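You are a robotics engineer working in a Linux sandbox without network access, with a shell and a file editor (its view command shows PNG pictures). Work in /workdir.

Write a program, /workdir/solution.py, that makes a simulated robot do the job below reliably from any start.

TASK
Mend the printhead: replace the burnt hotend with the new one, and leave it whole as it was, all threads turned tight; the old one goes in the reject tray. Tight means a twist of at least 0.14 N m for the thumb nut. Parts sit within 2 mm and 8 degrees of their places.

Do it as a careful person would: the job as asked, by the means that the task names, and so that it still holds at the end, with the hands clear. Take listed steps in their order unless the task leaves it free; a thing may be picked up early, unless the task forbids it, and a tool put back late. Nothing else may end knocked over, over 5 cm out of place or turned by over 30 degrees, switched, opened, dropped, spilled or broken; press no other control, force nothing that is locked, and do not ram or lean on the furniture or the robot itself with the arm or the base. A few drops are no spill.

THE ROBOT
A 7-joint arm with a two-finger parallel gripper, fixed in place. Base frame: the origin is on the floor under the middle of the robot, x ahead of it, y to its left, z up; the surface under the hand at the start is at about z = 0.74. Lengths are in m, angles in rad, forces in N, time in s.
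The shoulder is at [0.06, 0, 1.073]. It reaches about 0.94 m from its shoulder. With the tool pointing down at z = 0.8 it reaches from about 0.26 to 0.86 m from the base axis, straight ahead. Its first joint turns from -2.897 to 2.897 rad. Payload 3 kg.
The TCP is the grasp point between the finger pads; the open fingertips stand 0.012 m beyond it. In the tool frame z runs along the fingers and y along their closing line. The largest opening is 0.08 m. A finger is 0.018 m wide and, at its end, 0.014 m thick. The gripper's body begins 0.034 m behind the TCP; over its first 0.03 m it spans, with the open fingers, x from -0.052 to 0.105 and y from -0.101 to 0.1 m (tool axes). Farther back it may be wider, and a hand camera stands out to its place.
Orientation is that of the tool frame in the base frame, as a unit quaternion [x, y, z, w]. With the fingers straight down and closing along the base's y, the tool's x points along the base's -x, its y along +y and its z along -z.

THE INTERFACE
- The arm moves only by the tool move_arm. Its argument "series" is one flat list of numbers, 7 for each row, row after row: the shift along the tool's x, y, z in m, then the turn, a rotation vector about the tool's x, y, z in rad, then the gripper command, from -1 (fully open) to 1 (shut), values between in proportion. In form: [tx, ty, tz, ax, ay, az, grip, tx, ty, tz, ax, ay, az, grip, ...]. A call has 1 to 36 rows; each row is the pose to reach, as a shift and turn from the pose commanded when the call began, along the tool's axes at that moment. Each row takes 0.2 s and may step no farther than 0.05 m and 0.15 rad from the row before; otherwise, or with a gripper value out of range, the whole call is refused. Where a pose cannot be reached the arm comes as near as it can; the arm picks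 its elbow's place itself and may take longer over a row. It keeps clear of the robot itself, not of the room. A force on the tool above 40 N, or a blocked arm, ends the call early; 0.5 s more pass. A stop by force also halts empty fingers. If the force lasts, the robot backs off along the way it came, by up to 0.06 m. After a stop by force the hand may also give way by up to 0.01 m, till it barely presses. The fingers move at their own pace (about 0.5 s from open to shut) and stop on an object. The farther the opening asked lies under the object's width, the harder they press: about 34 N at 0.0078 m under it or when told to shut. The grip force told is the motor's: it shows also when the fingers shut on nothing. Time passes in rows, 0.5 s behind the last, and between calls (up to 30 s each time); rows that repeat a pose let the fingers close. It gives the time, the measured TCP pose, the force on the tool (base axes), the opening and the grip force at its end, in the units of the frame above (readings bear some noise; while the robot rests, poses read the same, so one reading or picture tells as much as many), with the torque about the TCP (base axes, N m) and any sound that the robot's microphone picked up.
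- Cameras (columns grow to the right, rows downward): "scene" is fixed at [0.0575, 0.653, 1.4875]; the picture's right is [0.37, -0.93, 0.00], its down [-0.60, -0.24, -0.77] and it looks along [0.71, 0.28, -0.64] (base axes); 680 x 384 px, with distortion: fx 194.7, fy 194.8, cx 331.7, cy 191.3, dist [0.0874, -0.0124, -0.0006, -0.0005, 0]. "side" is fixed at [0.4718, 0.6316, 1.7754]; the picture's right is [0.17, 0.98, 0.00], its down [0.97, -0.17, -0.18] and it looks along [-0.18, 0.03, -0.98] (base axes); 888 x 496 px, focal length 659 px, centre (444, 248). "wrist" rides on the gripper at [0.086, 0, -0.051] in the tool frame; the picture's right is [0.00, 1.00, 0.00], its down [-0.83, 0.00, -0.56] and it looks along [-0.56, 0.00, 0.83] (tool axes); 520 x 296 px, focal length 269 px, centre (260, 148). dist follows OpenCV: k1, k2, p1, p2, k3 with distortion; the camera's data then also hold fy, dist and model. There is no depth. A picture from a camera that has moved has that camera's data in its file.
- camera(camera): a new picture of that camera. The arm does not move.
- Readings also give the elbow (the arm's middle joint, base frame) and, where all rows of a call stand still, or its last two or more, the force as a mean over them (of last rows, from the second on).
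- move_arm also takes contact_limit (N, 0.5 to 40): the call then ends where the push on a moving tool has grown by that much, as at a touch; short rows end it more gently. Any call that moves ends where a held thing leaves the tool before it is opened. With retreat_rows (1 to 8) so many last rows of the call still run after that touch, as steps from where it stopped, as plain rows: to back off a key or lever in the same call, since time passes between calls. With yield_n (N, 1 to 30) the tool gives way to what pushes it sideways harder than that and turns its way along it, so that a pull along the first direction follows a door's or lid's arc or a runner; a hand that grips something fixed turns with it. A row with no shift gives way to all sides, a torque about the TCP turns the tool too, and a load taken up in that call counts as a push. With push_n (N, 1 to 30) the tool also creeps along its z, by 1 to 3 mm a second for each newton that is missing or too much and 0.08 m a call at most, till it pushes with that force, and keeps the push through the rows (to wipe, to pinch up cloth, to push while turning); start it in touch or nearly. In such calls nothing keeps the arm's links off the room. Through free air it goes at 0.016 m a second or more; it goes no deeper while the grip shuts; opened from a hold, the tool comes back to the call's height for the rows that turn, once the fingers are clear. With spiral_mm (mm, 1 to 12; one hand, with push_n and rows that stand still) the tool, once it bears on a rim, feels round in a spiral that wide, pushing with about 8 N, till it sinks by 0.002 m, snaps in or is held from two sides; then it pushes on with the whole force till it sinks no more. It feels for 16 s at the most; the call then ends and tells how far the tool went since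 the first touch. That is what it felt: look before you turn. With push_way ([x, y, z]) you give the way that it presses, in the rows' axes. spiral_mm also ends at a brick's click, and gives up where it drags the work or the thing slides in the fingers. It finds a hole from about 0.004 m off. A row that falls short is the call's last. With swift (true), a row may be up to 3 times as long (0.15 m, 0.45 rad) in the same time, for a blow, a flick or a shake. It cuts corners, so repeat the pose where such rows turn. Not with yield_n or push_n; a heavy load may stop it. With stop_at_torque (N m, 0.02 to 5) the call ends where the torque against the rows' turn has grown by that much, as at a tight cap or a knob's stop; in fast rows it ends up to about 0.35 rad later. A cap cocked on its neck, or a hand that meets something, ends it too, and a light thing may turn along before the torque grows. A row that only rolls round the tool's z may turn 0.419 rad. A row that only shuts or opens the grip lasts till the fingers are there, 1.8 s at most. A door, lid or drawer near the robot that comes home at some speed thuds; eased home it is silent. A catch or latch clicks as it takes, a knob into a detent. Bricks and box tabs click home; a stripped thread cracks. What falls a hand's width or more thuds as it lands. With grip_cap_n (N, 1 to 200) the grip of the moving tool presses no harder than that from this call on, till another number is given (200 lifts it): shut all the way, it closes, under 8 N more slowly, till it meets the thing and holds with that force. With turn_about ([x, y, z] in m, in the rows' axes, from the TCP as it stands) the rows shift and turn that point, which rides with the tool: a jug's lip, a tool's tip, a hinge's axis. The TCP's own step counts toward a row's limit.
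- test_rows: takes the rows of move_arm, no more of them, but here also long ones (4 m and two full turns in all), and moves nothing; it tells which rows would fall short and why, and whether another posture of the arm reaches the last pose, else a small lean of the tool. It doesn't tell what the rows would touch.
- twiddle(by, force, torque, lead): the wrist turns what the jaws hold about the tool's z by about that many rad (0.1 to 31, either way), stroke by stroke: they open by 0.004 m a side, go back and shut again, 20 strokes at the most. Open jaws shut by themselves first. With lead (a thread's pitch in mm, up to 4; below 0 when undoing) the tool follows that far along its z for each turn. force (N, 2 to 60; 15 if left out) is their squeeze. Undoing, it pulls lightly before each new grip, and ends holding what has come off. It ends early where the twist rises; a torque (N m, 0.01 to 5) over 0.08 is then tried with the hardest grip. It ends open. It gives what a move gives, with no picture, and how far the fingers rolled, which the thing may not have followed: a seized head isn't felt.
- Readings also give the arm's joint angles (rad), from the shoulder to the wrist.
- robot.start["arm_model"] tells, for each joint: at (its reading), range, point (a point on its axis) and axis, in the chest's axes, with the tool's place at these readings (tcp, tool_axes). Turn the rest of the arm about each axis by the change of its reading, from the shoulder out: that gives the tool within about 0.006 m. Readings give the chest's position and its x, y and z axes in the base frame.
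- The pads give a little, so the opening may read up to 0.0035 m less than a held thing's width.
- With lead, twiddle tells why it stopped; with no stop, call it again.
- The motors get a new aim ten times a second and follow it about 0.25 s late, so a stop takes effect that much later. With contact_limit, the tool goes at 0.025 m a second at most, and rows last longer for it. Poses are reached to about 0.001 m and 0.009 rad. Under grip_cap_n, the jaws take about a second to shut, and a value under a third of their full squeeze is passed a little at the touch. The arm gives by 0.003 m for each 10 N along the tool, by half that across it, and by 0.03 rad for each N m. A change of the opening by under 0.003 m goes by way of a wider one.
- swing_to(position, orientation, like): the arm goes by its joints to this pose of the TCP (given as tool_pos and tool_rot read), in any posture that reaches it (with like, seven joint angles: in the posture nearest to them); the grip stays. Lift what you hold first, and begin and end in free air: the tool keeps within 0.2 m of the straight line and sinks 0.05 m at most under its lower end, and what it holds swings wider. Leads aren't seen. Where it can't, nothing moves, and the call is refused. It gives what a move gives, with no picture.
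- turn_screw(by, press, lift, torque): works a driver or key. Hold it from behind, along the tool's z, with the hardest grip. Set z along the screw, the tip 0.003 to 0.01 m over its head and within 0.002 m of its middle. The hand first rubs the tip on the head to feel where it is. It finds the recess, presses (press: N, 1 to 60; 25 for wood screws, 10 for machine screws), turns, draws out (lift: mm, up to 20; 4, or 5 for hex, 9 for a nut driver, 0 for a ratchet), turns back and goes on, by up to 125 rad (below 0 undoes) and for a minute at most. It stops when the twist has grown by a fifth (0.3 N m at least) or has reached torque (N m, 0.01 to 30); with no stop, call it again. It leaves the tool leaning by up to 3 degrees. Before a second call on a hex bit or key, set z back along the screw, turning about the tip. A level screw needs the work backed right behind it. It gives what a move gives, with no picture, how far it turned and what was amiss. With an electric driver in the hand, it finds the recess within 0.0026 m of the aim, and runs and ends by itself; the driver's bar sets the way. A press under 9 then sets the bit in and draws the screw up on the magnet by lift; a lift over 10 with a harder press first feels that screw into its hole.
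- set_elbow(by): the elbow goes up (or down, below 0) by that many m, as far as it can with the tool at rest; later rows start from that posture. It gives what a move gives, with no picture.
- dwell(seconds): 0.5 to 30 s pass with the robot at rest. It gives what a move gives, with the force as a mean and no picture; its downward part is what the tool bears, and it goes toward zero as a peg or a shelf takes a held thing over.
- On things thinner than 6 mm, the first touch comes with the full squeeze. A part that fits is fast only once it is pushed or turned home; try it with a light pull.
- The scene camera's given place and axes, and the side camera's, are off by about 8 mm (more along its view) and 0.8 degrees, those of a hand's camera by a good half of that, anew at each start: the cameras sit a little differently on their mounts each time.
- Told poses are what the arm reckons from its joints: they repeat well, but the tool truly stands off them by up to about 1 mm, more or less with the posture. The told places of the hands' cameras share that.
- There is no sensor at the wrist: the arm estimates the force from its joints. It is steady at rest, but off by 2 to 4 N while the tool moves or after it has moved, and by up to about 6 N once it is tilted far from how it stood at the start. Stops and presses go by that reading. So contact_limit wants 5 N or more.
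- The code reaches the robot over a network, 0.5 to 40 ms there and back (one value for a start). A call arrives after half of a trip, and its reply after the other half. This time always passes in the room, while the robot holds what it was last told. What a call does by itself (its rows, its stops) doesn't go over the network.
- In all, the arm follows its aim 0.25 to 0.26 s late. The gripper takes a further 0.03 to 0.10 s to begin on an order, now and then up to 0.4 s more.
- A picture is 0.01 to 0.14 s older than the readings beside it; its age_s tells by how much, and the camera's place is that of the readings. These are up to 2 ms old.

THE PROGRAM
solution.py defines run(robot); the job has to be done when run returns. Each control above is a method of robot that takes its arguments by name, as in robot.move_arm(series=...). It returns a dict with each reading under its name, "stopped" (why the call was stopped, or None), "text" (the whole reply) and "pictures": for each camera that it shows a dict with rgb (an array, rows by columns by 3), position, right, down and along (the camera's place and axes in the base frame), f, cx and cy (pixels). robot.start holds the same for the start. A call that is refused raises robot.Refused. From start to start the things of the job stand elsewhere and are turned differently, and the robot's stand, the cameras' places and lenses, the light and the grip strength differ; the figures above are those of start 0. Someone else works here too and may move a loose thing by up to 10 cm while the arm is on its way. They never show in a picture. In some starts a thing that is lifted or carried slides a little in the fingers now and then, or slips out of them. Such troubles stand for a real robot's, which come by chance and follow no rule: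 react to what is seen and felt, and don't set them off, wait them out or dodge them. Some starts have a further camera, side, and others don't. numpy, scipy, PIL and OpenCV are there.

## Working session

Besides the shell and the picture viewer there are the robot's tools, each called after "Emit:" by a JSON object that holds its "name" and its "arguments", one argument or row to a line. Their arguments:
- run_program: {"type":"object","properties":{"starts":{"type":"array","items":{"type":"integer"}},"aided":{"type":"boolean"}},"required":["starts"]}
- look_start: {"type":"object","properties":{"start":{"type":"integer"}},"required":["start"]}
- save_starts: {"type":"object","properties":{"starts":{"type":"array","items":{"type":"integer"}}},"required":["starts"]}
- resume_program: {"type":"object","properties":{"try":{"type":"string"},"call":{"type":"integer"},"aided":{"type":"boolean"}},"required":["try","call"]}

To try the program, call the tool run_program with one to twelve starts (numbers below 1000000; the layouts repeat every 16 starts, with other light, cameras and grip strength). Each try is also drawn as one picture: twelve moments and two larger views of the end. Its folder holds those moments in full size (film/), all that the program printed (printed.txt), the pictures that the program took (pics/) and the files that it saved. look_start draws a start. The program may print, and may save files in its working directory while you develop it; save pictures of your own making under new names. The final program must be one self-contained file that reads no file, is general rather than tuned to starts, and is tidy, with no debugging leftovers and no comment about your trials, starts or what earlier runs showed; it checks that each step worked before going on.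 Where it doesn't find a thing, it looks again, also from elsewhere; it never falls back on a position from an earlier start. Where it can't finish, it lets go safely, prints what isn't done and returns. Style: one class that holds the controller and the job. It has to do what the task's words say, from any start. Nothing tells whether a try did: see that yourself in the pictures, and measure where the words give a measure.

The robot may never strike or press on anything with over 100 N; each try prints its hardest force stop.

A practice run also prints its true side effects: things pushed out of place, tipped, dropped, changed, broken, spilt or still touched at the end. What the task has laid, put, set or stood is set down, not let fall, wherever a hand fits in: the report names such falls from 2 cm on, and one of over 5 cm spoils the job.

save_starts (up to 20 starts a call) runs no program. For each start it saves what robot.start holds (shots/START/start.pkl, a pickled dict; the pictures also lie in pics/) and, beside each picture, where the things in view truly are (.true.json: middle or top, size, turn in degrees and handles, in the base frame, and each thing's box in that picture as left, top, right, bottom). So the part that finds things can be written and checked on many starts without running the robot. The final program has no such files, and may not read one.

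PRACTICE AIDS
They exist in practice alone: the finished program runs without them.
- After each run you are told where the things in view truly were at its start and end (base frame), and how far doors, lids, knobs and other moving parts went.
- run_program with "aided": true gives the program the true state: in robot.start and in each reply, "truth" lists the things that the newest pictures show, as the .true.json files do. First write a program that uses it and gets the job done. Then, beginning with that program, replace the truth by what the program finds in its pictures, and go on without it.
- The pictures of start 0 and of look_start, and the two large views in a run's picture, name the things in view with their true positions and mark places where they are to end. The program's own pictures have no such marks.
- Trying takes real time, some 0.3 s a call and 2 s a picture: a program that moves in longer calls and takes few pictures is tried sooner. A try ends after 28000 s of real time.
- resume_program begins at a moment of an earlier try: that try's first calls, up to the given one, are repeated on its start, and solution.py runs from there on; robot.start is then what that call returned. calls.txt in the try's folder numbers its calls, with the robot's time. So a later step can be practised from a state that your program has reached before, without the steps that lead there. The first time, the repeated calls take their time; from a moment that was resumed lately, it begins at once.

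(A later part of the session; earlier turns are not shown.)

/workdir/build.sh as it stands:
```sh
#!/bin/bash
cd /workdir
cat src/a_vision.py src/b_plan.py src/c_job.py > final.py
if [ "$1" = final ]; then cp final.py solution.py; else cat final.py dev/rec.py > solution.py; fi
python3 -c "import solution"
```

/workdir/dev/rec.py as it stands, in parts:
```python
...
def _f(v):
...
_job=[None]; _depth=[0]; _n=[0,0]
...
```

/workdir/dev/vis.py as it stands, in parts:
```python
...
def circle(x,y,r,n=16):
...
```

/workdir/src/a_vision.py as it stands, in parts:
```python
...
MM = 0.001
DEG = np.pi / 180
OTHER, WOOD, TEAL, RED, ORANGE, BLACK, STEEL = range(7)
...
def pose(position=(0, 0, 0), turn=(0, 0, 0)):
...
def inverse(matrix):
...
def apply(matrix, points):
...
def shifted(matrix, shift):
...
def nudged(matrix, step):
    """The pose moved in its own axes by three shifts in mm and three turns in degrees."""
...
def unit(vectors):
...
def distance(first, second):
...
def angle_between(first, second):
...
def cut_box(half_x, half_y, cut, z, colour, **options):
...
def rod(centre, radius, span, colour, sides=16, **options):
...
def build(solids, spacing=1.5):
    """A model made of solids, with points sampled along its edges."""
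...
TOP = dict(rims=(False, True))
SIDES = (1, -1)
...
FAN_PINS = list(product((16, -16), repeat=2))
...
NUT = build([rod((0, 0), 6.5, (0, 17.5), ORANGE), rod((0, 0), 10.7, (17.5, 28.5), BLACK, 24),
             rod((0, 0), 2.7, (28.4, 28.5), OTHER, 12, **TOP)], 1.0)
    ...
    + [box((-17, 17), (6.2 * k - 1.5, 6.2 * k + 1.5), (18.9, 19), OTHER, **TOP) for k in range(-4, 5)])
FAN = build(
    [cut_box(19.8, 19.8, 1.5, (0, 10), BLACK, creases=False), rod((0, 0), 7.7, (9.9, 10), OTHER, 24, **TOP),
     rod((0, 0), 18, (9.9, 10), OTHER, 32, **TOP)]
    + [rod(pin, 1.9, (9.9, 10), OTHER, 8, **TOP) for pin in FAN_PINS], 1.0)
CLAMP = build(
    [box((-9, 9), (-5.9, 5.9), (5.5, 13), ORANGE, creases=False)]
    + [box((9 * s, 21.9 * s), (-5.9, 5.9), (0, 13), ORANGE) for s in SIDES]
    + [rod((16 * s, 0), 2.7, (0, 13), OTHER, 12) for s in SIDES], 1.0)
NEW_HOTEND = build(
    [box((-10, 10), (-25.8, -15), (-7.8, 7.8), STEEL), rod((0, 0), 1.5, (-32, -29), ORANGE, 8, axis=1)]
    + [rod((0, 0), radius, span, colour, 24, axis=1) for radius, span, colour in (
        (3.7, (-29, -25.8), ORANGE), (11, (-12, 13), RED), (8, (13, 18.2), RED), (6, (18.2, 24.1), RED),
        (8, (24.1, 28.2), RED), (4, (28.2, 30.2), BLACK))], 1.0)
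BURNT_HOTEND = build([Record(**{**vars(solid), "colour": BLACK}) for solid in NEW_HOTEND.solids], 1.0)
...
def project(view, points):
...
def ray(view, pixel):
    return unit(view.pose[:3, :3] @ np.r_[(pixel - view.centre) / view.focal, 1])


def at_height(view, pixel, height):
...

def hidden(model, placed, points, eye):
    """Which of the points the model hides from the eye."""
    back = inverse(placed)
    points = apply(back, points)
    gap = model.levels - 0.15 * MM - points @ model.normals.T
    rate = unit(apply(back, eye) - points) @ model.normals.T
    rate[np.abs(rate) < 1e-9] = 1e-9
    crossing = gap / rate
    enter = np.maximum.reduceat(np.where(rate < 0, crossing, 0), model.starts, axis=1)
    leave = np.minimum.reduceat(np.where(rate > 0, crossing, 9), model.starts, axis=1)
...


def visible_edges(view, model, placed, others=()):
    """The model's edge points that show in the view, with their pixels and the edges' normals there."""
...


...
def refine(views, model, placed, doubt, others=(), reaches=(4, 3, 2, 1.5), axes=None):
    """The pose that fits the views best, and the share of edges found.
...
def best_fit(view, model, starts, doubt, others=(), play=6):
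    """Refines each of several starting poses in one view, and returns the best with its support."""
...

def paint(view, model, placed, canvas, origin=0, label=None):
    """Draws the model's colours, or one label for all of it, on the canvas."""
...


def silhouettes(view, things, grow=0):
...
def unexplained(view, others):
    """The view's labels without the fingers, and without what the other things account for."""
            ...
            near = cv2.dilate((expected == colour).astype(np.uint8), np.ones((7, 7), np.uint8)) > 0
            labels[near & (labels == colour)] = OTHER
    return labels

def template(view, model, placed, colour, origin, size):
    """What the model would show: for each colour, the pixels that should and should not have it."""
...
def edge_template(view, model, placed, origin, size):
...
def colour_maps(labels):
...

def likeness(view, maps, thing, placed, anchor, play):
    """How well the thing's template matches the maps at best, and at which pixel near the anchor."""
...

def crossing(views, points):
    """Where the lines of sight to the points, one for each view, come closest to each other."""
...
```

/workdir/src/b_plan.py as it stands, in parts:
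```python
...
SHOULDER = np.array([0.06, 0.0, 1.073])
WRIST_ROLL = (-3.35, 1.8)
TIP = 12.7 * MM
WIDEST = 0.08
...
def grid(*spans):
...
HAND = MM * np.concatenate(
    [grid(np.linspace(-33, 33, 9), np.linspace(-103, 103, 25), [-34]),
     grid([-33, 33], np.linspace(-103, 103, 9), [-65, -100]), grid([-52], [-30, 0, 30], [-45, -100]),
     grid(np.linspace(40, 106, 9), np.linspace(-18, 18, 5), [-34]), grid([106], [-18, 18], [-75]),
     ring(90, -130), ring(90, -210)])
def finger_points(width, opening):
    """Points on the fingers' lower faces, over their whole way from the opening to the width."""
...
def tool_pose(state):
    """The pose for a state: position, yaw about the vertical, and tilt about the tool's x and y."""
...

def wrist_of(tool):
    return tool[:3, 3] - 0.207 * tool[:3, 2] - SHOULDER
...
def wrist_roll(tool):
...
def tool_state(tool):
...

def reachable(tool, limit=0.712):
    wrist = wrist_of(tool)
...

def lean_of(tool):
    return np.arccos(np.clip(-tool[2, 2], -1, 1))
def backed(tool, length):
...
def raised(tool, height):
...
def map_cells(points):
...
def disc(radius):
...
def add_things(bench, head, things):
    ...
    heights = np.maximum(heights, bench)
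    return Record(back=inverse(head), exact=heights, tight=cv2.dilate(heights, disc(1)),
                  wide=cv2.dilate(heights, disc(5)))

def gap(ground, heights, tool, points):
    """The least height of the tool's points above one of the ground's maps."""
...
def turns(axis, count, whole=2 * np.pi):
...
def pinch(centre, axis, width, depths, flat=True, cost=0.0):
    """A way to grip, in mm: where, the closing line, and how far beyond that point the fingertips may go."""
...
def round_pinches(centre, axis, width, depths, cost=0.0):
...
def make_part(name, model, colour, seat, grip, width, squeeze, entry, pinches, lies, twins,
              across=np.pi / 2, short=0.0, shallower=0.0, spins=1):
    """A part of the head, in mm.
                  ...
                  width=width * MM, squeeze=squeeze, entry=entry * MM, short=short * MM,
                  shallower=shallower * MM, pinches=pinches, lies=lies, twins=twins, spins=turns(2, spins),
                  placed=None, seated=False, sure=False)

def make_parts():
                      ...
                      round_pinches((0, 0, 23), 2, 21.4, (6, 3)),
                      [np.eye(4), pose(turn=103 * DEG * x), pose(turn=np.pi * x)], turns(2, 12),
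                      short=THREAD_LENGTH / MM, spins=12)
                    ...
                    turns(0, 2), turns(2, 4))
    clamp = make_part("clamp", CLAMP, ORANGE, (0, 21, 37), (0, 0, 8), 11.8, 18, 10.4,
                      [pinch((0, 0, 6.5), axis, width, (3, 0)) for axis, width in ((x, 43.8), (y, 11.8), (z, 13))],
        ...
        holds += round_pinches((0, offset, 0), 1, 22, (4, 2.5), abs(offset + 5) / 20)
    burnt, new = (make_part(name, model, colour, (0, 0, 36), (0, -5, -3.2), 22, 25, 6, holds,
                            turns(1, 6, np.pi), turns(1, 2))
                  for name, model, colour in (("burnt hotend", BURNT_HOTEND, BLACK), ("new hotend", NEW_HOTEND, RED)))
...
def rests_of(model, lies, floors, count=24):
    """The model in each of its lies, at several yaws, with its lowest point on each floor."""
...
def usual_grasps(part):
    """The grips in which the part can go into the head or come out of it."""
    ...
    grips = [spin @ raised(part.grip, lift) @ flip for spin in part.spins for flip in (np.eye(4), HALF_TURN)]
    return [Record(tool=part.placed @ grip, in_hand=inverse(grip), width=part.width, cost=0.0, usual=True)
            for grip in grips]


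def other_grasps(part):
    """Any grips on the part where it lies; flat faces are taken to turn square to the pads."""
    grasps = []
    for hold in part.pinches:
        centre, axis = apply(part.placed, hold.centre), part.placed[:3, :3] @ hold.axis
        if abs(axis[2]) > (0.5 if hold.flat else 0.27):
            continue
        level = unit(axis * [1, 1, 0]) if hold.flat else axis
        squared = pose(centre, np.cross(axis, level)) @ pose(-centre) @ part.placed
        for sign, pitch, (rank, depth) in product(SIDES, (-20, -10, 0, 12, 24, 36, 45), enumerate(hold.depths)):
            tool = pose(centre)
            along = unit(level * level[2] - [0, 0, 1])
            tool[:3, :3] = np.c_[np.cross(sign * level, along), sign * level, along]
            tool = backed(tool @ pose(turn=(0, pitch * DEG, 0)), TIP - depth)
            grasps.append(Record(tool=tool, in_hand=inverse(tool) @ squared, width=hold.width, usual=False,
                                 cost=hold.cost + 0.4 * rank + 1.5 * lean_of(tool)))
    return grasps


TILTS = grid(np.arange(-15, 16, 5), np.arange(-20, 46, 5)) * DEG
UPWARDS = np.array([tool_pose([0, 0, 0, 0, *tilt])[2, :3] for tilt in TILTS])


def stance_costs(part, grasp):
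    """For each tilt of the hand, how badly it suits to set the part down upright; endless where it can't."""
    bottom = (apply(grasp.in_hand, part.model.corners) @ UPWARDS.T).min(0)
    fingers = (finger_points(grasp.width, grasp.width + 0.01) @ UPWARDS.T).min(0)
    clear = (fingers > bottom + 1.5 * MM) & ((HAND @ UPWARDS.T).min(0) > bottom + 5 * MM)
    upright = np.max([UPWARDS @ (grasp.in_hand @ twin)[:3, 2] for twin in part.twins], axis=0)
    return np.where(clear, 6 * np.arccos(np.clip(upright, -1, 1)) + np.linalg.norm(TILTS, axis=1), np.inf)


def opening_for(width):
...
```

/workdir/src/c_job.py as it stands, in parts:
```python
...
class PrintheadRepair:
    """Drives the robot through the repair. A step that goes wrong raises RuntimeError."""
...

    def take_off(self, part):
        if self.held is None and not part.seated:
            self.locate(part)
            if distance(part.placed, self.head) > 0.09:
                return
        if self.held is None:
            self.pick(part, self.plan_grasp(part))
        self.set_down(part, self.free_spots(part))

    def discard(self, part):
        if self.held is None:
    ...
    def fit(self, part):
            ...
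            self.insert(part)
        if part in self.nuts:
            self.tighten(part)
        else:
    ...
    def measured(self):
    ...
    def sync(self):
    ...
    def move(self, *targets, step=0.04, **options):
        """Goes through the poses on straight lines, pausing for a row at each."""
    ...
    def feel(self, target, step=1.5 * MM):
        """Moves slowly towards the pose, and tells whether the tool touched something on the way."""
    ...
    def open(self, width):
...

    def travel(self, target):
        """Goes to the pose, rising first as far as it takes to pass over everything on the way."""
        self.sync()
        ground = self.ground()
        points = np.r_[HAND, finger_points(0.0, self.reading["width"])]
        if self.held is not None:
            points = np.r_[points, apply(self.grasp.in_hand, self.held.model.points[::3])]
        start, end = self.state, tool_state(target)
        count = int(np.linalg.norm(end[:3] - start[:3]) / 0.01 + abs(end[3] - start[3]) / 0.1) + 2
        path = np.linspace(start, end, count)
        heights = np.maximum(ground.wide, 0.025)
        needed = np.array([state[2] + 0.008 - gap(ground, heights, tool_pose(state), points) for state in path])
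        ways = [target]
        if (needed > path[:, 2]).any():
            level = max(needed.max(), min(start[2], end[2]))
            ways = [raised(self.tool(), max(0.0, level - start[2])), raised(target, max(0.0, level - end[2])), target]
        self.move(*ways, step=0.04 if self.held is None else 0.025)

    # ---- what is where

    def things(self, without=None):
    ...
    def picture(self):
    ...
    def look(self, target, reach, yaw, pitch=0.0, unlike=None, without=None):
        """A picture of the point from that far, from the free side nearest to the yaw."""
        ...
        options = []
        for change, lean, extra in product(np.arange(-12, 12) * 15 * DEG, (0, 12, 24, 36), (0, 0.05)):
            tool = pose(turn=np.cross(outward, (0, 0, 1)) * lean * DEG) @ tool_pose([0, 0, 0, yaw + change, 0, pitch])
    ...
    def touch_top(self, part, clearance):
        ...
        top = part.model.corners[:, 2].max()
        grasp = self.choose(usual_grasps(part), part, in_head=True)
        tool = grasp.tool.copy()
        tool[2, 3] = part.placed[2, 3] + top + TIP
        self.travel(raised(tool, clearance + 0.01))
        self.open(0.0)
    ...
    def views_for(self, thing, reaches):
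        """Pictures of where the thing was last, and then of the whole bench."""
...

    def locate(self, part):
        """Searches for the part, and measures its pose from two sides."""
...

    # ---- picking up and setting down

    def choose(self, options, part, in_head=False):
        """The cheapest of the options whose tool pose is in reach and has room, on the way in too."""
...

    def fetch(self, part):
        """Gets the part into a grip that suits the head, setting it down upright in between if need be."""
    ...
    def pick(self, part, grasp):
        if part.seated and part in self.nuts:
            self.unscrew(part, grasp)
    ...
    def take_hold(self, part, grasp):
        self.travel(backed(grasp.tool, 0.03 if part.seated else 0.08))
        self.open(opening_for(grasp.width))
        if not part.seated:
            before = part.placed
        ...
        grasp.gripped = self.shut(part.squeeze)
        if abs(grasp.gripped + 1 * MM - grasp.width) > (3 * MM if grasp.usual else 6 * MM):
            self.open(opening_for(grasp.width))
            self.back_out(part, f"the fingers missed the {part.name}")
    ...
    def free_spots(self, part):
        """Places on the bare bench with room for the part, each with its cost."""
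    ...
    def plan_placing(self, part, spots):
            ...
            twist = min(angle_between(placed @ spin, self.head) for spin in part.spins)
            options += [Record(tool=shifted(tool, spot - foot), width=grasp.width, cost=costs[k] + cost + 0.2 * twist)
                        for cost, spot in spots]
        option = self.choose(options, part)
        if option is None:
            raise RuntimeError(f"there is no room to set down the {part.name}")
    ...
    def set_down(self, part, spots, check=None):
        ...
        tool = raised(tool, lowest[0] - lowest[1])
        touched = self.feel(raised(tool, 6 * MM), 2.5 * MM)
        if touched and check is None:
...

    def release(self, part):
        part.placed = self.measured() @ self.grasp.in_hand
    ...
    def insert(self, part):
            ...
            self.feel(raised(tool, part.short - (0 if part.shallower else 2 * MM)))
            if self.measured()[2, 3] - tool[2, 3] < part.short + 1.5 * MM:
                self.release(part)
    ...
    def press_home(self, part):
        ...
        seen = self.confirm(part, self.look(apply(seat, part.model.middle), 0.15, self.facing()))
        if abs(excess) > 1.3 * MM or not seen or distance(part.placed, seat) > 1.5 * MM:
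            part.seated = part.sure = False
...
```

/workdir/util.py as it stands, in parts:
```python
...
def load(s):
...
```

View /workdir/pics/a.png

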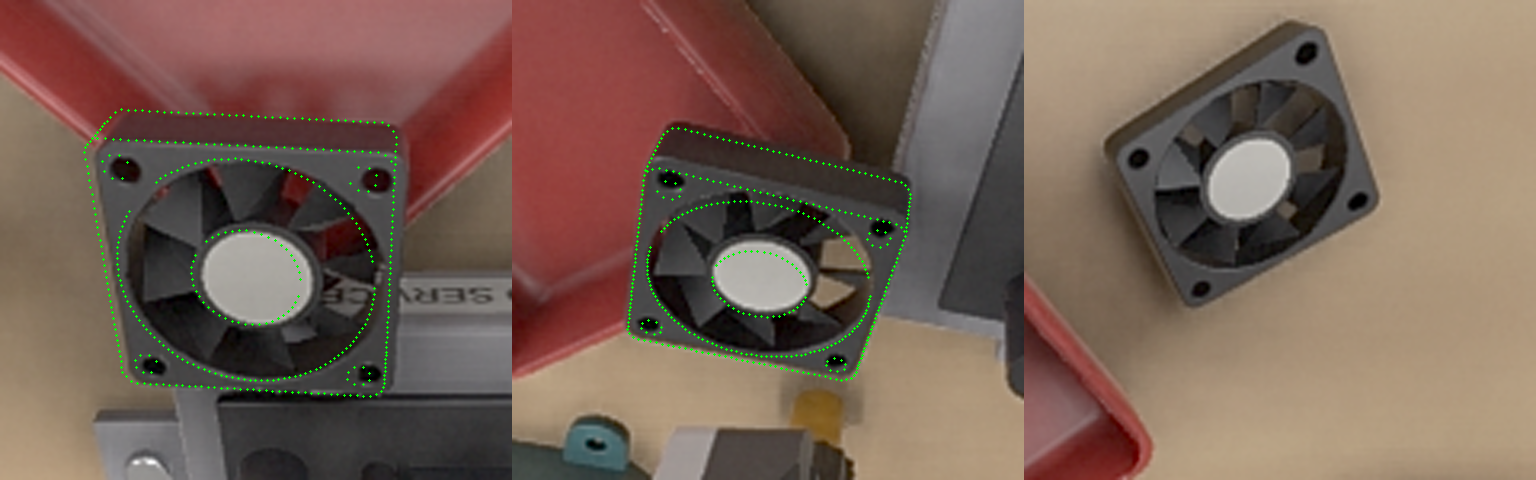

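```bash
cd /workdir; cp -r src src_v1; python3 - <<'E'
import re
def sub(path,pairs):
    s=open(path).read()
    for a,b in pairs:
        assert s.count(a)==1,(s.count(a),a[:70])
        s=s.replace(a,b)
    open(path,'w').write(s)
def between(path,start,end):
    s=open(path).read(); i=s.index(start); j=s.index(end,i) if end else len(s); return s[i:j]
A,B,C='src/a_vision.py','src/b_plan.py','src/c_job.py'
sub(A,[
(between(A,'FAN = build(','CLAMP = build('),'''FAN = build(
    [cut_box(19.8, 19.8, 1.5, (0, 10), BLACK, creases=False), rod((0, 0), 18, (-0.05, 10.05), OTHER, 32),
     rod((0, 0), 7.7, (10, 10.1), OTHER, 24, **TOP)]
    + [rod(pin, 1.9, (-0.05, 10.05), OTHER, 8) for pin in FAN_PINS], 1.0)
'''),
(between(A,'def hidden(','def visible_edges('),'''def cast(model, origins, directions):
    """For rays in the model's frame: the way to each face's plane, and into and out of each solid."""
    rate = directions @ model.normals.T + 1e-12
    ways = (model.levels - origins @ model.normals.T - 0.15 * MM) / rate
    enter = np.maximum.reduceat(np.where(rate < 0, ways, 0), model.starts, axis=1)
    leave = np.minimum.reduceat(np.where(rate > 0, ways, 9), model.starts, axis=1)
    return ways, np.maximum(enter, 0), leave


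def hidden(model, placed, points, eye):
    """Which of the points the model hides from the eye."""
    points, eye = apply(inverse(placed), points), apply(inverse(placed), eye)
    _, enter, leave = cast(model, points, unit(eye - points))
    return (leave > enter).any(1)


'''),
('labels[near & (labels == colour)] = OTHER','labels[near & ((labels == colour) | (colour == TEAL))] = OTHER'),
(between(A,'def likeness(','def crossing('),'''def likeness(view, maps, model, colour, placed, anchor, play):
    """How well the model's template matches the maps at best, and at which pixel near the anchor.

    With no colour given, the maps and the template are those of edges.
    """
    reach = np.abs(project(view, apply(placed, model.corners)) - anchor).max()
    half = int(min(reach, 250)) + 6
    size = 2 * half + 1
    if colour is None:
        layers, area = edge_template(view, model, placed, anchor - half, size)
    else:
        layers, area = template(view, model, placed, colour, anchor - half, size)
    window = np.array([[1, 0, half + play - anchor[0]], [0, 1, half + play - anchor[1]]], float)
    scores = sum(cv2.matchTemplate(cv2.warpAffine(maps[key], window, (size + 2 * play,) * 2, flags=cv2.INTER_NEAREST),
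                                   layer, cv2.TM_CCORR) for key, layer in layers.items())
    _, score, _, corner = cv2.minMaxLoc(scores)
    return score / area, anchor + corner - play


def pixel_of(view, point):
    return np.round(project(view, point)).astype(int)


def agreement(view, thing, placed, others):
    """How well the view's colours bear out that the thing stands at this pose, from -1 to 1."""
    maps, anchor = colour_maps(unexplained(view, others)), pixel_of(view, apply(placed, thing.model.middle))
    return likeness(view, maps, thing.model, thing.colour, placed, anchor, 1)[0]


def blotchiness(view, model, poses):
    """For each pose, how unevenly coloured the model's faces would be in the view; 1 for the most even."""
    covered = silhouettes(view, [(model, placed) for placed in poses], 2) & ~silhouettes(view, view.fingers, 3)
    colours, rays = np.log(view.image[covered] + 10), ray(view, np.argwhere(covered)[:, ::-1])
    spreads = []
    for back in map(inverse, poses):
        ways, enter, leave = cast(model, apply(back, view.pose[:3, 3]), rays @ back[:3, :3].T)
        depth = np.where(leave > enter, enter, 9).min(1, keepdims=True)
        faces = np.where(depth[:, 0] < 9, np.abs(ways - depth).argmin(1), -1)
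        spreads.append(1e-6 + sum(colours[faces == face].var(0).sum() * np.mean(faces == face)
                                  for face in np.unique(faces)))
    return np.array(spreads) / min(spreads)


def matches(view, maps, model, colour, middle, anchors, rests, play):
    """Each rest moved to where it matches best near each anchor, with its score, the likeliest first."""
    results = []
    for anchor, rest in product(anchors, rests):
        centre = apply(rest, middle)
        placed = shifted(rest, at_height(view, anchor, centre[2]) - centre)
        score, pixel = likeness(view, maps, model, colour, placed, anchor, play)
        results.append((score, shifted(rest, at_height(view, pixel, centre[2]) - centre)))
    return sorted(results, key=lambda result: -result[0])


def search(view, thing, rests, others, near, within):
    """Poses at which the thing may stand: coloured things are told by their colours, wooden ones by their edges."""
    labels = unexplained(view, others)
    if thing.colour == WOOD:
        maps = view.edges * cv2.erode((labels == WOOD).astype(np.uint8), np.ones((7, 7), np.uint8))
        colour, evidence = None, maps.sum(0)
    else:
        maps = colour_maps(labels)
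        colour, evidence = thing.colour, (labels == thing.colour).astype(np.float32)
    core = np.concatenate([solid.corners for solid in thing.model.solids if solid.colour == thing.colour])
    middle = (core.min(0) + core.max(0)) / 2
    height = apply(rests[0], middle)[2]
    scale = view.focal / np.linalg.norm(at_height(view, view.centre, height) - view.pose[:3, 3])
    spread = 0.35 * scale * np.linalg.norm(core - middle, axis=1).max()
    blobs = cv2.GaussianBlur(evidence, (0, 0), spread) - 0.8 * cv2.GaussianBlur(evidence, (0, 0), 2.5 * spread)
    peaks = np.argwhere((blobs == ndimage.maximum_filter(blobs, int(2 * spread) + 3)) & (blobs > 0.01))[:, ::-1]
    anchors = [pixel for pixel in sorted(peaks, key=lambda pixel: -blobs[pixel[1], pixel[0]])
               if near is None or np.linalg.norm(at_height(view, pixel, height)[:2] - near[:2]) < within]
    return matches(view, maps, thing.model, colour, middle, anchors[:4], rests, int(1.6 * spread) + 3)


def recognise(view, thing, rests, others=(), near=None, within=np.inf):
    """The best supported of the likeliest poses, with a merit of up to 2; no pose where nothing fits.

    rests lists the poses to try, apart from the place on the bench.
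    """
    best = (0.0, None)
    for score, start in search(view, thing, rests, others, near, within)[:6]:
        placed, support = best_fit(view, thing.model, [start], (5, 5, 1, 1, 1, 6), others, 3)
        if score > 0.2 and support > 0.35 and score + support > best[0]:
            best = (score + support, placed)
    return best


def recognise_near(view, thing, rests, others, near, within):
    """The pose of a thing near that point; a black one may show against black by its outline alone."""
    merit, placed = recognise(view, thing, rests, others, near, within)
    if thing.colour == BLACK and merit < 1.0:
        found = matches(view, view.edges, thing.model, None, thing.model.middle, [pixel_of(view, near)], rests, 50)
        outline, support = best_fit(view, thing.model, [start for _, start in found[:12]], (5, 5, 3, 6, 6, 6), (), 3)
        if support > max(0.6, merit - 0.3):
            return outline
    return placed


'''),
('''    return unit(view.pose[:3, :3] @ np.r_[(pixel - view.centre) / view.focal, 1])''',
 '''    return unit((pixel - view.centre) / view.focal @ view.pose[:3, :2].T + view.pose[:3, 2])'''),
])
sub(B,[
(between(B,'def reachable(','def lean_of('),'''def stretch_of(tool):
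    """How far the arm has to stretch from its shoulder to its wrist."""
    wrist = wrist_of(tool)
    along = wrist @ tool[:3, 2]
    return np.hypot(along, np.linalg.norm(wrist - along * tool[:3, 2]) - 0.088)


def reachable(tool, limit=LONGEST):
    return (stretch_of(tool) < limit and np.hypot(*wrist_of(tool)[:2]) > 0.3
            and WRIST_ROLL[0] < wrist_roll(tool) < WRIST_ROLL[1])


def drawn_in(tool):
    """The pose moved towards the robot, to where the hand can take any turn."""
    outward = (tool[:3, 3] - SHOULDER) * [1, 1, 0]
    return shifted(tool, -unit(outward) * max(0.0, np.linalg.norm(outward) - 0.6))


'''),
('WRIST_ROLL = (','LONGEST = 0.715\nWRIST_ROLL = ('),
('''tight=cv2.dilate(heights, disc(1)),
                  wide=''','''tight=cv2.dilate(heights, disc(1)),
                  snug=cv2.dilate(heights, disc(3)), wide='''),
('''pose(turn=103 * DEG * x)''','''pose(turn=77 * DEG * x)'''),
(between(B,'    clamp = make_part(','    burnt, new = '),'''    clamp = make_part("clamp", CLAMP, ORANGE, (0, 21, 37), (2.5, 0, 8), 11.8, 18, 10.4,
                      [pinch((0, 0, 6.5), x, 43.8, (3, 0, -3))]
                      + [pinch((offset, 0, 6.5), axis, width, (3, 0, -3), cost=abs(offset) / 30)
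                         for offset in (2.5, 15, -15) for axis, width in ((y, 11.8), (z, 13))],
                      turns(0, 4), turns(2, 2), across=0.0, short=2.8, shallower=2.4)
    holds = [pinch((0, -0.9, 0), y, 62.2, (5, 2.5, -4.3), cost=0.6)]
    holds += [pinch((0, offset, 0), axis, width, (3, 0), cost=cost)
              for offset, cost in ((-21.5, 0.4), (-26.5, 0.8)) for axis, width in ((x, 20), (z, 15.6))]
    for offset, width in ((-5, 22), (3, 22), (10, 22), (16, 22), (23.5, 16)):
        holds += round_pinches((0, offset, 0), 1, width, (4, 2.5), abs(offset + 5) / 30)
'''),
('''width=part.width, cost=0.0, usual=True)
            for grip in grips]''','''width=part.width,
                   opening=opening_for(part.width), cost=0.0, usual=True) for grip in grips]'''),
(between(B,'def other_grasps(','TILTS = '),'''def other_grasps(part):
    """Any grips on the part where it lies, the most promising first; it is taken to turn square to the pads."""
    ways = []
    for hold in part.pinches:
        axis = part.placed[:3, :3] @ hold.axis
        lines = [axis] * (abs(axis[2]) < 0.27).item() + [unit(axis * [1, 1, 0])] * (
            hold.flat and 0.05 < abs(axis[2]) < 0.5)
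        skews = (0, 6, -6, 12, -12) if hold.width > 0.03 else (0, 12, -12, 24, -24)
        ways += [(hold.cost + 0.5 * rank + 0.02 * abs(pitch) + 0.04 * abs(skew) + 0.1 * abs(slide) + (6 - play) / 6,
                  hold, axis, line, skew * DEG, sign, pitch * DEG, slide * MM, depth, play * MM)
                 for line, skew, sign, pitch, slide, (rank, depth), play in product(
                     lines, skews, SIDES, (-20, -10, 0, 12, 24, 32, 40, 47), (0, 4, -4) if hold.flat else (0,),
                     enumerate(hold.depths), (5.5, 3))]
    for cost, hold, axis, line, skew, sign, pitch, slide, depth, play in sorted(ways, key=lambda way: way[0]):
        centre, line = apply(part.placed, hold.centre), apply(pose(turn=(0, 0, skew)), line)
        tool, along = pose(centre), unit(line * line[2] - [0, 0, 1])
        tool[:3, :3] = np.c_[np.cross(sign * line, along), sign * line, along]
        tool = tool @ pose(turn=(0, pitch, 0))
        tool = tool @ pose((slide, 0, depth - TIP + hold.width / 2 * abs(axis @ tool[:3, 2])))
        if abs(slide) + hold.width / 2 * abs(axis @ tool[:3, 0]) > 9 * MM or not reachable(tool):
            continue
        x, y, z = apply(inverse(tool) @ part.placed, part.model.points).T
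        between = y[(np.abs(x) < 10.5 * MM) & (z < TIP)]
        if len(between) and np.ptp(between) + 2 * play < WIDEST:
            tool = tool @ pose((0, (between.min() + between.max()) / 2, 0))
            squared = pose(centre, np.cross(axis, line)) @ pose(-centre) @ part.placed
            yield Record(tool=tool, in_hand=inverse(tool) @ squared, width=min(hold.width, np.ptp(between)),
                         opening=np.ptp(between) + 2 * play, cost=cost, usual=False)


'''),
])
sub(C,[
(between(C,'    def take_off(','    def discard('),'''    def take_off(self, part):
        if self.held is None and not self.is_parked(part):
            self.pick(part, self.plan_grasp(part))
        if self.held is not None:
            self.set_down(part, self.free_spots(part))
        if not self.is_parked(part):
            raise RuntimeError("it does not lie clear of the head and the tray")

'''),
('        if part in self.nuts:\n            self.tighten','        if part.model is NUT:\n            self.tighten'),
(between(C,'    def travel(','    # ---- what is where'),'''    def travel(self, target):
        """Goes to the pose, rising first as far as it takes to pass over everything on the way."""
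        self.sync()
        ground = self.ground()
        points = np.r_[HAND, finger_points(0.0, self.reading["width"])]
        if self.held is not None:
            points = np.r_[points, apply(self.grasp.in_hand, self.held.model.points[::3])]
        ways = [self.tool(), target]
        if max(map(stretch_of, path_through(ways))) > max(LONGEST, *map(stretch_of, ways)) + 1 * MM:
            ways[1:1] = map(drawn_in, ways)
        path, heights = path_through(ways), np.maximum(ground.wide, 0.025)
        needed = np.array([tool[2, 3] + 0.008 - gap(ground, heights, tool, points) for tool in path])
        if (needed > [tool[2, 3] for tool in path]).any():
            level = max(needed.max(), min(way[2, 3] for way in ways))
            ways = [ways[0], *[raised(way, max(0.0, level - way[2, 3])) for way in ways], target]
        self.move(*ways[1:], step=0.04 if self.held is None else 0.025)

'''),
('(0, 12, 24, 36), (0, 0.05)):','(0, 12, 24, 36), (0, 0.05, 0.15, 0.3)):'),
(between(C,'        grasp = self.choose(usual_grasps(part), part, in_head=True)\n        tool = grasp.tool.copy()','        self.travel(raised(tool, clearance + 0.01))'),
'''        tool = self.choose(usual_grasps(part), part, in_head=True).tool.copy()
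        tool[2, 3] = part.placed[2, 3] + top + TIP
'''),
(between(C,'    def locate(','    # ---- picking up'),'''    def is_parked(self, part):
        if not part.sure:
            self.locate(part)
        return distance(part.placed, self.head) > 0.09 and (
            self.tray.placed is None or distance(part.placed, self.tray.placed) > 0.06)

    def locate(self, part):
        """Searches for the part, and measures its pose from two sides."""
        part.sure = False
        before = self.head if part.placed is None else part.placed
        others, floor = self.things(part), self.head[2, 3]
        for count, view in enumerate(self.views_for(part, (0.2, 0.34))):
            if count == 0 and part.placed is not None:
                cells = map_cells(apply(inverse(self.head), before[:3, 3]) + grid(*[(-0.03, 0, 0.03)] * 2, [0]))
                floors = np.arange(0, self.ground(part).wide[cells].max().clip(0, 0.06) + 0.005, 0.015) + floor
                near = np.r_[before[:2, 3], min(before[2, 3], floors[-1])]
                placed = recognise_near(view, part, rests_of(part.model, part.lies, floors), others, near, 0.16)
            else:
                _, placed = recognise(view, part, rests_of(part.model, part.lies, [floor]), others, before[:3, 3], 0.45)
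            if placed is not None and self.bench[map_cells(apply(inverse(self.head), placed[:3, 3]))] < 0.04:
                placed = self.measure(part, placed, others)
                if placed is not None:
                    twins = [placed @ twin for twin in part.twins]
                    part.placed = min(twins, key=lambda twin: angle_between(twin, before) - 9 * twin[2, 2])
                    part.sure = True
                    return
        raise RuntimeError(f"the {part.name} is not in sight")

    def measure(self, part, placed, others):
        """The part's pose from two close views, which also tell the places of the tray and the rest beside it."""
        model, views, sightings = part.model, [], []
        middle = apply(placed, model.middle)
        rests = rests_of(model, part.lies, [apply(placed, model.corners)[:, 2].min()])
        for _ in range(2):
            views.append(self.look(middle, 0.16, self.state[3], unlike=views[0] if views else None, without=part))
            sightings.append(recognise_near(views[-1], part, rests, others, middle, 0.06))
            if sightings[-1] is None:
                return None
        middle = crossing(views, [apply(seen, model.middle) for seen in sightings])
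        starts = [shifted(seen @ lie, middle - apply(seen @ lie, model.middle))
                  for seen, lie in product(sightings, part.lies)]
        fits = [refine(views, model, start, (3, 3, 3, 10, 10, 10), others, (6, 4, 3, 2, 1.5)) for start in starts]
        poses, supports = zip(*fits)
        merits = supports - np.mean([blotchiness(view, model, poses) for view in views], axis=0)
        placed, support = fits[np.argmax(merits)]
        if support < 0.45:
            return None
        for thing in (self.tray, self.board):
            if thing.placed is not None and distance(thing.placed, placed) < 0.12:
                seen, support = refine(views, thing.model, thing.placed, (2, 2, 0.1, 0.02, 0.02, 1), [(model, placed)])
                thing.placed = seen if support > 0.3 else thing.placed
        return placed

    def confirm(self, part, view):
        """Whether the view shows the part about where it should be; if so, its pose is brought up to date."""
        others = self.things(part)
        placed, support = best_fit(view, part.model, [part.placed], (2, 2, 0.2, 0.5, 0.5, 3), others)
        part.sure = support > 0.62 or (support > 0.45 and agreement(view, part, placed, others) > 0.25)
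        if part.sure:
            part.placed = steadied(view, part.model, placed, part.placed, np.array([0, 0, 1.0]))
        return part.sure

    def inspect(self, part):
        """Measures how the part sits in the fingers, and returns the picture."""
        view, tool = self.picture(), self.measured()
        pads, before = tool @ pose((0, 0, 9 * MM)), tool @ self.grasp.in_hand
        doubt = (1.5, 0.3, 1.5, 5 if part.rolls else 0.3, 4, 0.3) if self.grasp.usual else (2, 2, 2, 5, 5, 5)
        placed, support = refine([view], part.model, before, doubt, axes=pads)
        if support < 0.65:
            slides = [nudged(pads, (x, 0, z, 0, turn, 0)) @ inverse(pads) @ before
                      for x, z, turn in product((-4, 0, 4), (0, 4), (-24, -12, 0, 12, 24))]
            slid_to, better = max((refine([view], part.model, start, doubt, axes=pads) for start in slides),
                                  key=lambda fit: fit[1])
            if better > support + 0.1:
                placed, support = slid_to, better
        if support > 0.4:
            self.grasp.in_hand = inverse(tool) @ steadied(view, part.model, placed, before)
        view.fingers.append((part.model, tool @ self.grasp.in_hand))
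        return view

'''),
(between(C,'    def choose(','    def fetch('),'''    def choose(self, options, part, in_head=False, surcharge=lambda option: 0.0):
        """Of options that come in order of cost, the best whose tool pose is in reach and has room."""
        ground = self.ground(part)
        best = (np.inf, None)
        for option in options:
            tool, cost = option.tool, option.cost
            if cost >= best[0]:
                break
            if lean_of(tool) > 49 * DEG or not reachable(tool, LONGEST + 0.01 * in_head):
                continue
            way = [backed(tool, length) for length in (0, 0.015, 0.04, 0.08)]
            room = min(gap(ground, ground.wide, stage, HAND) for stage in way)
            if not in_head:
                fingers = finger_points(option.width, option.opening)
                if room < 1.5 * MM or any(gap(ground, ground.tight, stage, fingers) < 0.7 * MM for stage in way):
                    continue
                cost += (gap(ground, ground.snug, tool, fingers) < 2 * MM) + (gap(ground, ground.wide, tool, fingers) < 0) / 2
            cost += 100 * max(0.0, 0.01 - room) + 80 * max(0.0, stretch_of(tool) - 0.7) + 0.05 * abs(wrist_roll(tool))
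            cost += sum(1.5 for failed in self.failed_grasps
                        if distance(tool, failed) < 0.006 and angle_between(tool, failed) < 0.25)
            if cost < best[0]:
                best = min(best, (cost + surcharge(option), option), key=lambda choice: choice[0])
        return best[1]

    def plan_grasp(self, part):
        """A grip that suits the head if there is one, or else one that lets the part be set down better."""
        if part.seated:
            return self.choose(usual_grasps(part), part, in_head=True)
        seat = self.head @ part.seat
        usual = [grasp for grasp in usual_grasps(part) if lean_of(grasp.tool) < 14 * DEG and any(
            reachable(seat @ spin @ inverse(grasp.in_hand), LONGEST + 0.005) for spin in part.spins)]
        grasp = self.choose(usual, part)
        if grasp is None or sum(distance(grasp.tool, failed) < 0.006 for failed in self.failed_grasps) > 1:
            grasp = self.choose(other_grasps(part), part,
                                surcharge=lambda other: stance_costs(part, other).min() / 2) or grasp
        if grasp is None:
            raise RuntimeError(f"the fingers have no room at the {part.name}")
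        return grasp

'''),
('if part.seated and part in self.nuts:','if part.seated and part.model is NUT:'),
('''        self.open(opening_for(grasp.width))
        if not part.seated:''','''        self.open(grasp.opening)
        if not part.seated:'''),
('            if part in self.nuts:\n                part.placed','            if part.model is NUT:\n                part.placed'),
('''        if abs(grasp.gripped + 1 * MM - grasp.width) > (3 * MM if grasp.usual else 6 * MM):
            self.open(opening_for(grasp.width))''','''        if abs(grasp.gripped + 1 * MM - grasp.width) > (3 * MM if grasp.usual else 0.2 * grasp.width + 3 * MM):
            self.open(grasp.opening)'''),
(between(C,'            options += [Record(tool=shifted(tool, spot - foot)','        if option is None:'),
'''            options += [Record(tool=shifted(tool, spot - foot), width=grasp.width, opening=opening_for(grasp.width),
                               cost=costs[k] + cost + 0.2 * twist) for cost, spot in spots]
        option = self.choose(sorted(options, key=lambda option: option.cost), part)
'''),
(between(C,'        touched = self.feel(raised(tool, 6 * MM), 2.5 * MM)','    def release('),
'''        touched = self.feel(raised(tool, 8 * MM), 2.5 * MM)
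        if touched and check is None:
            cv2.circle(self.bench, tuple(map(int, map_cells(apply(inverse(self.head), placed[:3, 3]))[::-1])),
                       25, 0.028, -1)
        if touched:
            self.move(raised(tool, 0.04), step=0.01)
            raise RuntimeError(f"something is in the way under the {part.name}")
        self.feel(raised(tool, -6 * MM))
        self.release(part)
        part.sure = self.grasp.usual and self.confirm(part, self.picture())

'''),
('if self.measured()[2, 3] - tool[2, 3] < part.short + 1.5 * MM:','if self.measured()[2, 3] - tool[2, 3] < part.short + 2.8 * MM:'),
('if abs(excess) > 1.3 * MM or not seen','if not -2 * MM < excess < 1 * MM or not seen'),
])
sub(A,[('def paint(','''def steadied(view, model, placed, before, fixed=None):
    """The fitted pose moved along the line of sight, where one view tells little, back towards the one before.

    With fixed, it is the move along that direction that is taken back.
    """
    middle = apply(placed, model.middle)
    sight = unit(middle - view.pose[:3, 3])
    fixed = sight if fixed is None else fixed
    drift = (middle - apply(before, model.middle)) @ fixed / (sight @ fixed)
    return shifted(placed, -sight * np.clip(drift, -2.5 * MM, 2.5 * MM))


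def paint(''')])
sub(B,[('def wrist_of(','''def path_through(tools):
    """Closely spaced poses on the way through these."""
    states = [tool_state(tool) for tool in tools]
    return [tool_pose(state) for start, end in zip(states, states[1:]) for state in np.linspace(
        start, end, int(np.linalg.norm(end[:3] - start[:3]) / 0.01 + np.linalg.norm(end[3:] - start[3:]) / 0.1) + 2)]


def wrist_of('''),
('spins=turns(2, spins),\n                  placed','spins=turns(2, spins),\n                  rolls=model in (NEW_HOTEND, BURNT_HOTEND), placed'.replace('model in (NEW_HOTEND, BURNT_HOTEND)','rolls')),
('shallower=0.0, spins=1):','shallower=0.0, spins=1, rolls=False):'),
('(0, -5, -3.2), 22, 25, 6, holds,\n                            turns(1, 6, np.pi), turns(1, 2))','(0, -5, -3.2), 22, 32, 6, holds,\n                            turns(1, 6, np.pi), turns(1, 2), rolls=True)'),
])
E
cat > dev/t8.py <<'E'
import sys,pickle,time; sys.path[:0]=['/workdir']
from solution import *
import solution as S
D=pickle.load(open('/workdir/dev/t5.pkl','rb'))
for s in map(int,sys.argv[1:]):
    j=PrintheadRepair(Record(start=dict(tool_pos=[.4,0,1],tool_rot=[0,1,0,0]))); S._job[0]=j
    j.head,j.bench,j.new.placed,j.tray.placed,j.board.placed=D[s]; j.new.sure=True; t0=time.time()
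    try: g=j.plan_grasp(j.new)
    except RuntimeError as e: print(s,e,round(time.time()-t0,1)); continue
    G=j.ground(j.new); F=finger_points(g.width,g.opening); L=inverse(j.new.placed)@g.tool
    print(s,S._f(g),'open %.1f'%(g.opening*1e3),'tip in part',(apply(L,(0,0,TIP))*1e3).round(1),'line',L[:3,1].round(2),'stretch %.3f'%stretch_of(g.tool),
      'gaps',[round(1e3*gap(G,h,g.tool,F),1) for h in (G.tight,G.snug,G.wide)],'hand %.1f'%(1e3*gap(G,G.wide,g.tool,HAND)),round(time.time()-t0,1))
    if not g.usual:
        j.grasp=g; j.held=j.new; T=j.plan_placing(j.new,j.free_spots(j.new)); print('     ->',S._f(T),S._f(T@g.in_hand),round(time.time()-t0,1))
E
./build.sh && python3 dev/t8.py 0 2 3 4 5 6 8 10 11 12 13 15 | sed 's/np.float64//g'
```

```text
Traceback (most recent call last):
  File "/workdir/dev/t8.py", line 8, in <module>
    try: g=j.plan_grasp(j.new)
           ~~~~~~~~~~~~^^^^^^^
  File "/workdir/solution.py", line 1297, in plan_grasp
    grasp = self.choose(other_grasps(part), part,
            ~~~~~~~~~~~^^^^^^^^^^^^^^^^^^^^^^^^^^
  File "/workdir/solution.py", line 1268, in choose
    for option in options:
                  ^^^^^^^
  File "/workdir/solution.py", line 768, in other_grasps
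    lines = [axis] * (abs(axis[2]) < 0.27).item() + [unit(axis * [1, 1, 0])] * (
                                                    ~~~~~~~~~~~~~~~~~~~~~~~~~^~~
TypeError: can't multiply sequence by non-int of type 'numpy.bool'
```

```bash
cd /workdir; cat > dev/ed.py <<'E'
A,B,C='/workdir/src/a_vision.py','/workdir/src/b_plan.py','/workdir/src/c_job.py'
def sub(path,pairs):
    s=open(path).read()
    for a,b in pairs:
        assert s.count(a)==1,(s.count(a),a[:70])
        s=s.replace(a,b)
    open(path,'w').write(s)
def between(path,start,end):
    s=open(path).read(); i=s.index(start); j=s.index(end,i) if end else len(s); return s[i:j]
E
python3 - <<'E'
from dev.ed import *
sub(B,[(between(B,'        lines = [axis] *','        skews = '),'''        lines = [axis] if abs(axis[2]) < 0.27 else []
        if hold.flat and 0.05 < abs(axis[2]) < 0.5:
            lines.append(unit(axis * [1, 1, 0]))
''')])
E
./build.sh && python3 dev/t8.py 0 2 3 4 5 6 8 10 11 12 13 15 | sed 's/np.float64//g'
```

```text
0 G(tool([-152.5, -50.5, 18.7] yaw 105.3 lean 0.7) w62.2 c0.68 False) open 73.2 tip in part [ 2.  -0.9 -4.6] line [0. 1. 0.] stretch 0.652 gaps [(5.3), (5.3), (5.3)] hand 29.4 0.2
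     -> tool([-2.3, -116.3, 18.2] yaw 30.0 lean 20.0) pose([-0.4, -114.2, 11.0] zxy [30.0, -0.0, 3.3]) 0.3
2 G(tool([-122.5, 67.2, 24.6] yaw -124.3 lean 47.0) w54.0 c3.02 False) open 65.0 tip in part [0.6 1.2 5.8] line [ 0. -1. -0.] stretch 0.714 gaps [(4.0), (-0.0), (-0.0)] hand 3.8 1.1
     -> tool([-21.5, -112.9, 27.2] yaw 180.0 lean 35.0) pose([-15.0, -114.1, 11.0] zxy [-0.0, 0.0, 2.2]) 1.2
3 G(tool([-232.8, -8.0, 16.6] yaw 129.7 lean 10.0) w20.0 c1.08 False) open 35.7 tip in part [ -2.6 -16.4  -5.8] line [-0.91  0.    0.42] stretch 0.695 gaps [(2.6), (2.6), (2.6)] hand 31.7 0.2
     -> tool([-0.0, -132.6, 17.1] yaw 90.0 lean 10.0) pose([-0.0, -114.1, 11.1] zxy [0.0, 0.3, -0.8]) 0.2
4 G(tool([-73.1, -65.9, 18.1] yaw 80.6 lean 0.1) w20.0 c1.28 False) open 31.0 tip in part [  0.  -30.9  -2.4] line [-1. -0. -0.] stretch 0.649 gaps [(5.3), (5.3), (5.3)] hand 29.9 0.8
     -> tool([0.0, -142.8, 22.4] yaw 90.0 lean 10.0) pose([0.0, -114.1, 11.4] zxy [-0.0, -1.6, 0.0]) 0.9
5 G(tool([-164.1, 84.2, 25.4] yaw -59.1 lean 32.0) w54.0 c2.32 False) open 65.0 tip in part [2.1 1.2 3.7] line [-0.  1. -0.] stretch 0.708 gaps [(8.7), (8.7), (8.7)] hand 12.4 0.9
     -> tool([-12.6, -106.6, 25.7] yaw 60.0 lean 30.0) pose([-15.8, -114.5, 11.0] zxy [60.0, 0.0, 0.5]) 0.9
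6 G(tool([-144.1, -106.0, 21.3] yaw 176.4 lean 2.5) w22.0 c0.00 True) open 33.0 tip in part [ 0.  -5.  -3.2] line [ 1.  0. -0.] stretch 0.502 gaps [(7.3), (7.3), (7.3)] hand 32.8 0.0
8 G(tool([28.2, 87.3, 20.3] yaw -137.8 lean 13.3) w21.8 c1.52 False) open 32.8 tip in part [ 0.3 15.4 -2.4] line [-0.99  0.   -0.13] stretch 0.578 gaps [(3.1), (3.1), (3.1)] hand 12.4 1.6
     -> tool([-1.1, -96.4, 22.5] yaw 90.0 lean 11.2) pose([-0.0, -114.1, 11.6] zxy [0.7, 3.0, 2.5]) 1.7
10 G(tool([-111.2, -147.4, 28.4] yaw 125.8 lean 0.0) w20.0 c0.48 False) open 33.1 tip in part [  0.8 -21.5  -4.5] line [-0.99 -0.   -0.16] stretch 0.551 gaps [(5.1), (5.1), (5.1)] hand 47.9 0.1
     -> tool([0.1, -135.6, 19.0] yaw 90.0 lean 0.0) pose([0.0, -114.1, 11.1] zxy [-0.0, 0.3, 0.0]) 0.1
11 G(tool([-78.5, -44.9, 18.8] yaw 172.5 lean 12.6) w16.0 c1.27 False) open 32.8 tip in part [ 3.1 24.5 -2.4] line [0.61 0.   0.79] stretch 0.660 gaps [(2.5), (2.5), (2.5)] hand 18.9 2.3
     -> tool([-27.1, -97.4, 24.8] yaw -60.0 lean 25.0) pose([-15.4, -114.2, 14.7] zxy [28.8, 5.4, 37.7]) 2.4
12 G(tool([-74.6, -193.6, 18.8] yaw 109.3 lean 0.4) w62.2 c0.68 False) open 73.2 tip in part [-0.1 -0.9 -5. ] line [ 0. -1. -0.] stretch 0.426 gaps [(5.7), (5.7), (5.7)] hand 24.0 0.1
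     -> tool([30.0, -115.0, 18.7] yaw 150.0 lean 0.0) pose([30.5, -114.2, 11.0] zxy [-30.0, 0.0, -1.5]) 0.2
13 G(tool([-115.9, -137.9, 30.7] yaw 94.2 lean 5.1) w22.0 c0.00 True) open 33.0 tip in part [-0.  -5.  -3.2] line [ 1.  0. -0.] stretch 0.459 gaps [(5.6), (5.5), (5.4)] hand 51.9 0.0
15 G(tool([-107.4, -3.3, 20.0] yaw 11.7 lean 10.4) w22.0 c0.00 True) open 33.0 tip in part [ 0.  -5.  -3.2] line [-1.  0.  0.] stretch 0.655 gaps [(2.0), (2.0), (2.0)] hand 34.9 0.0
```

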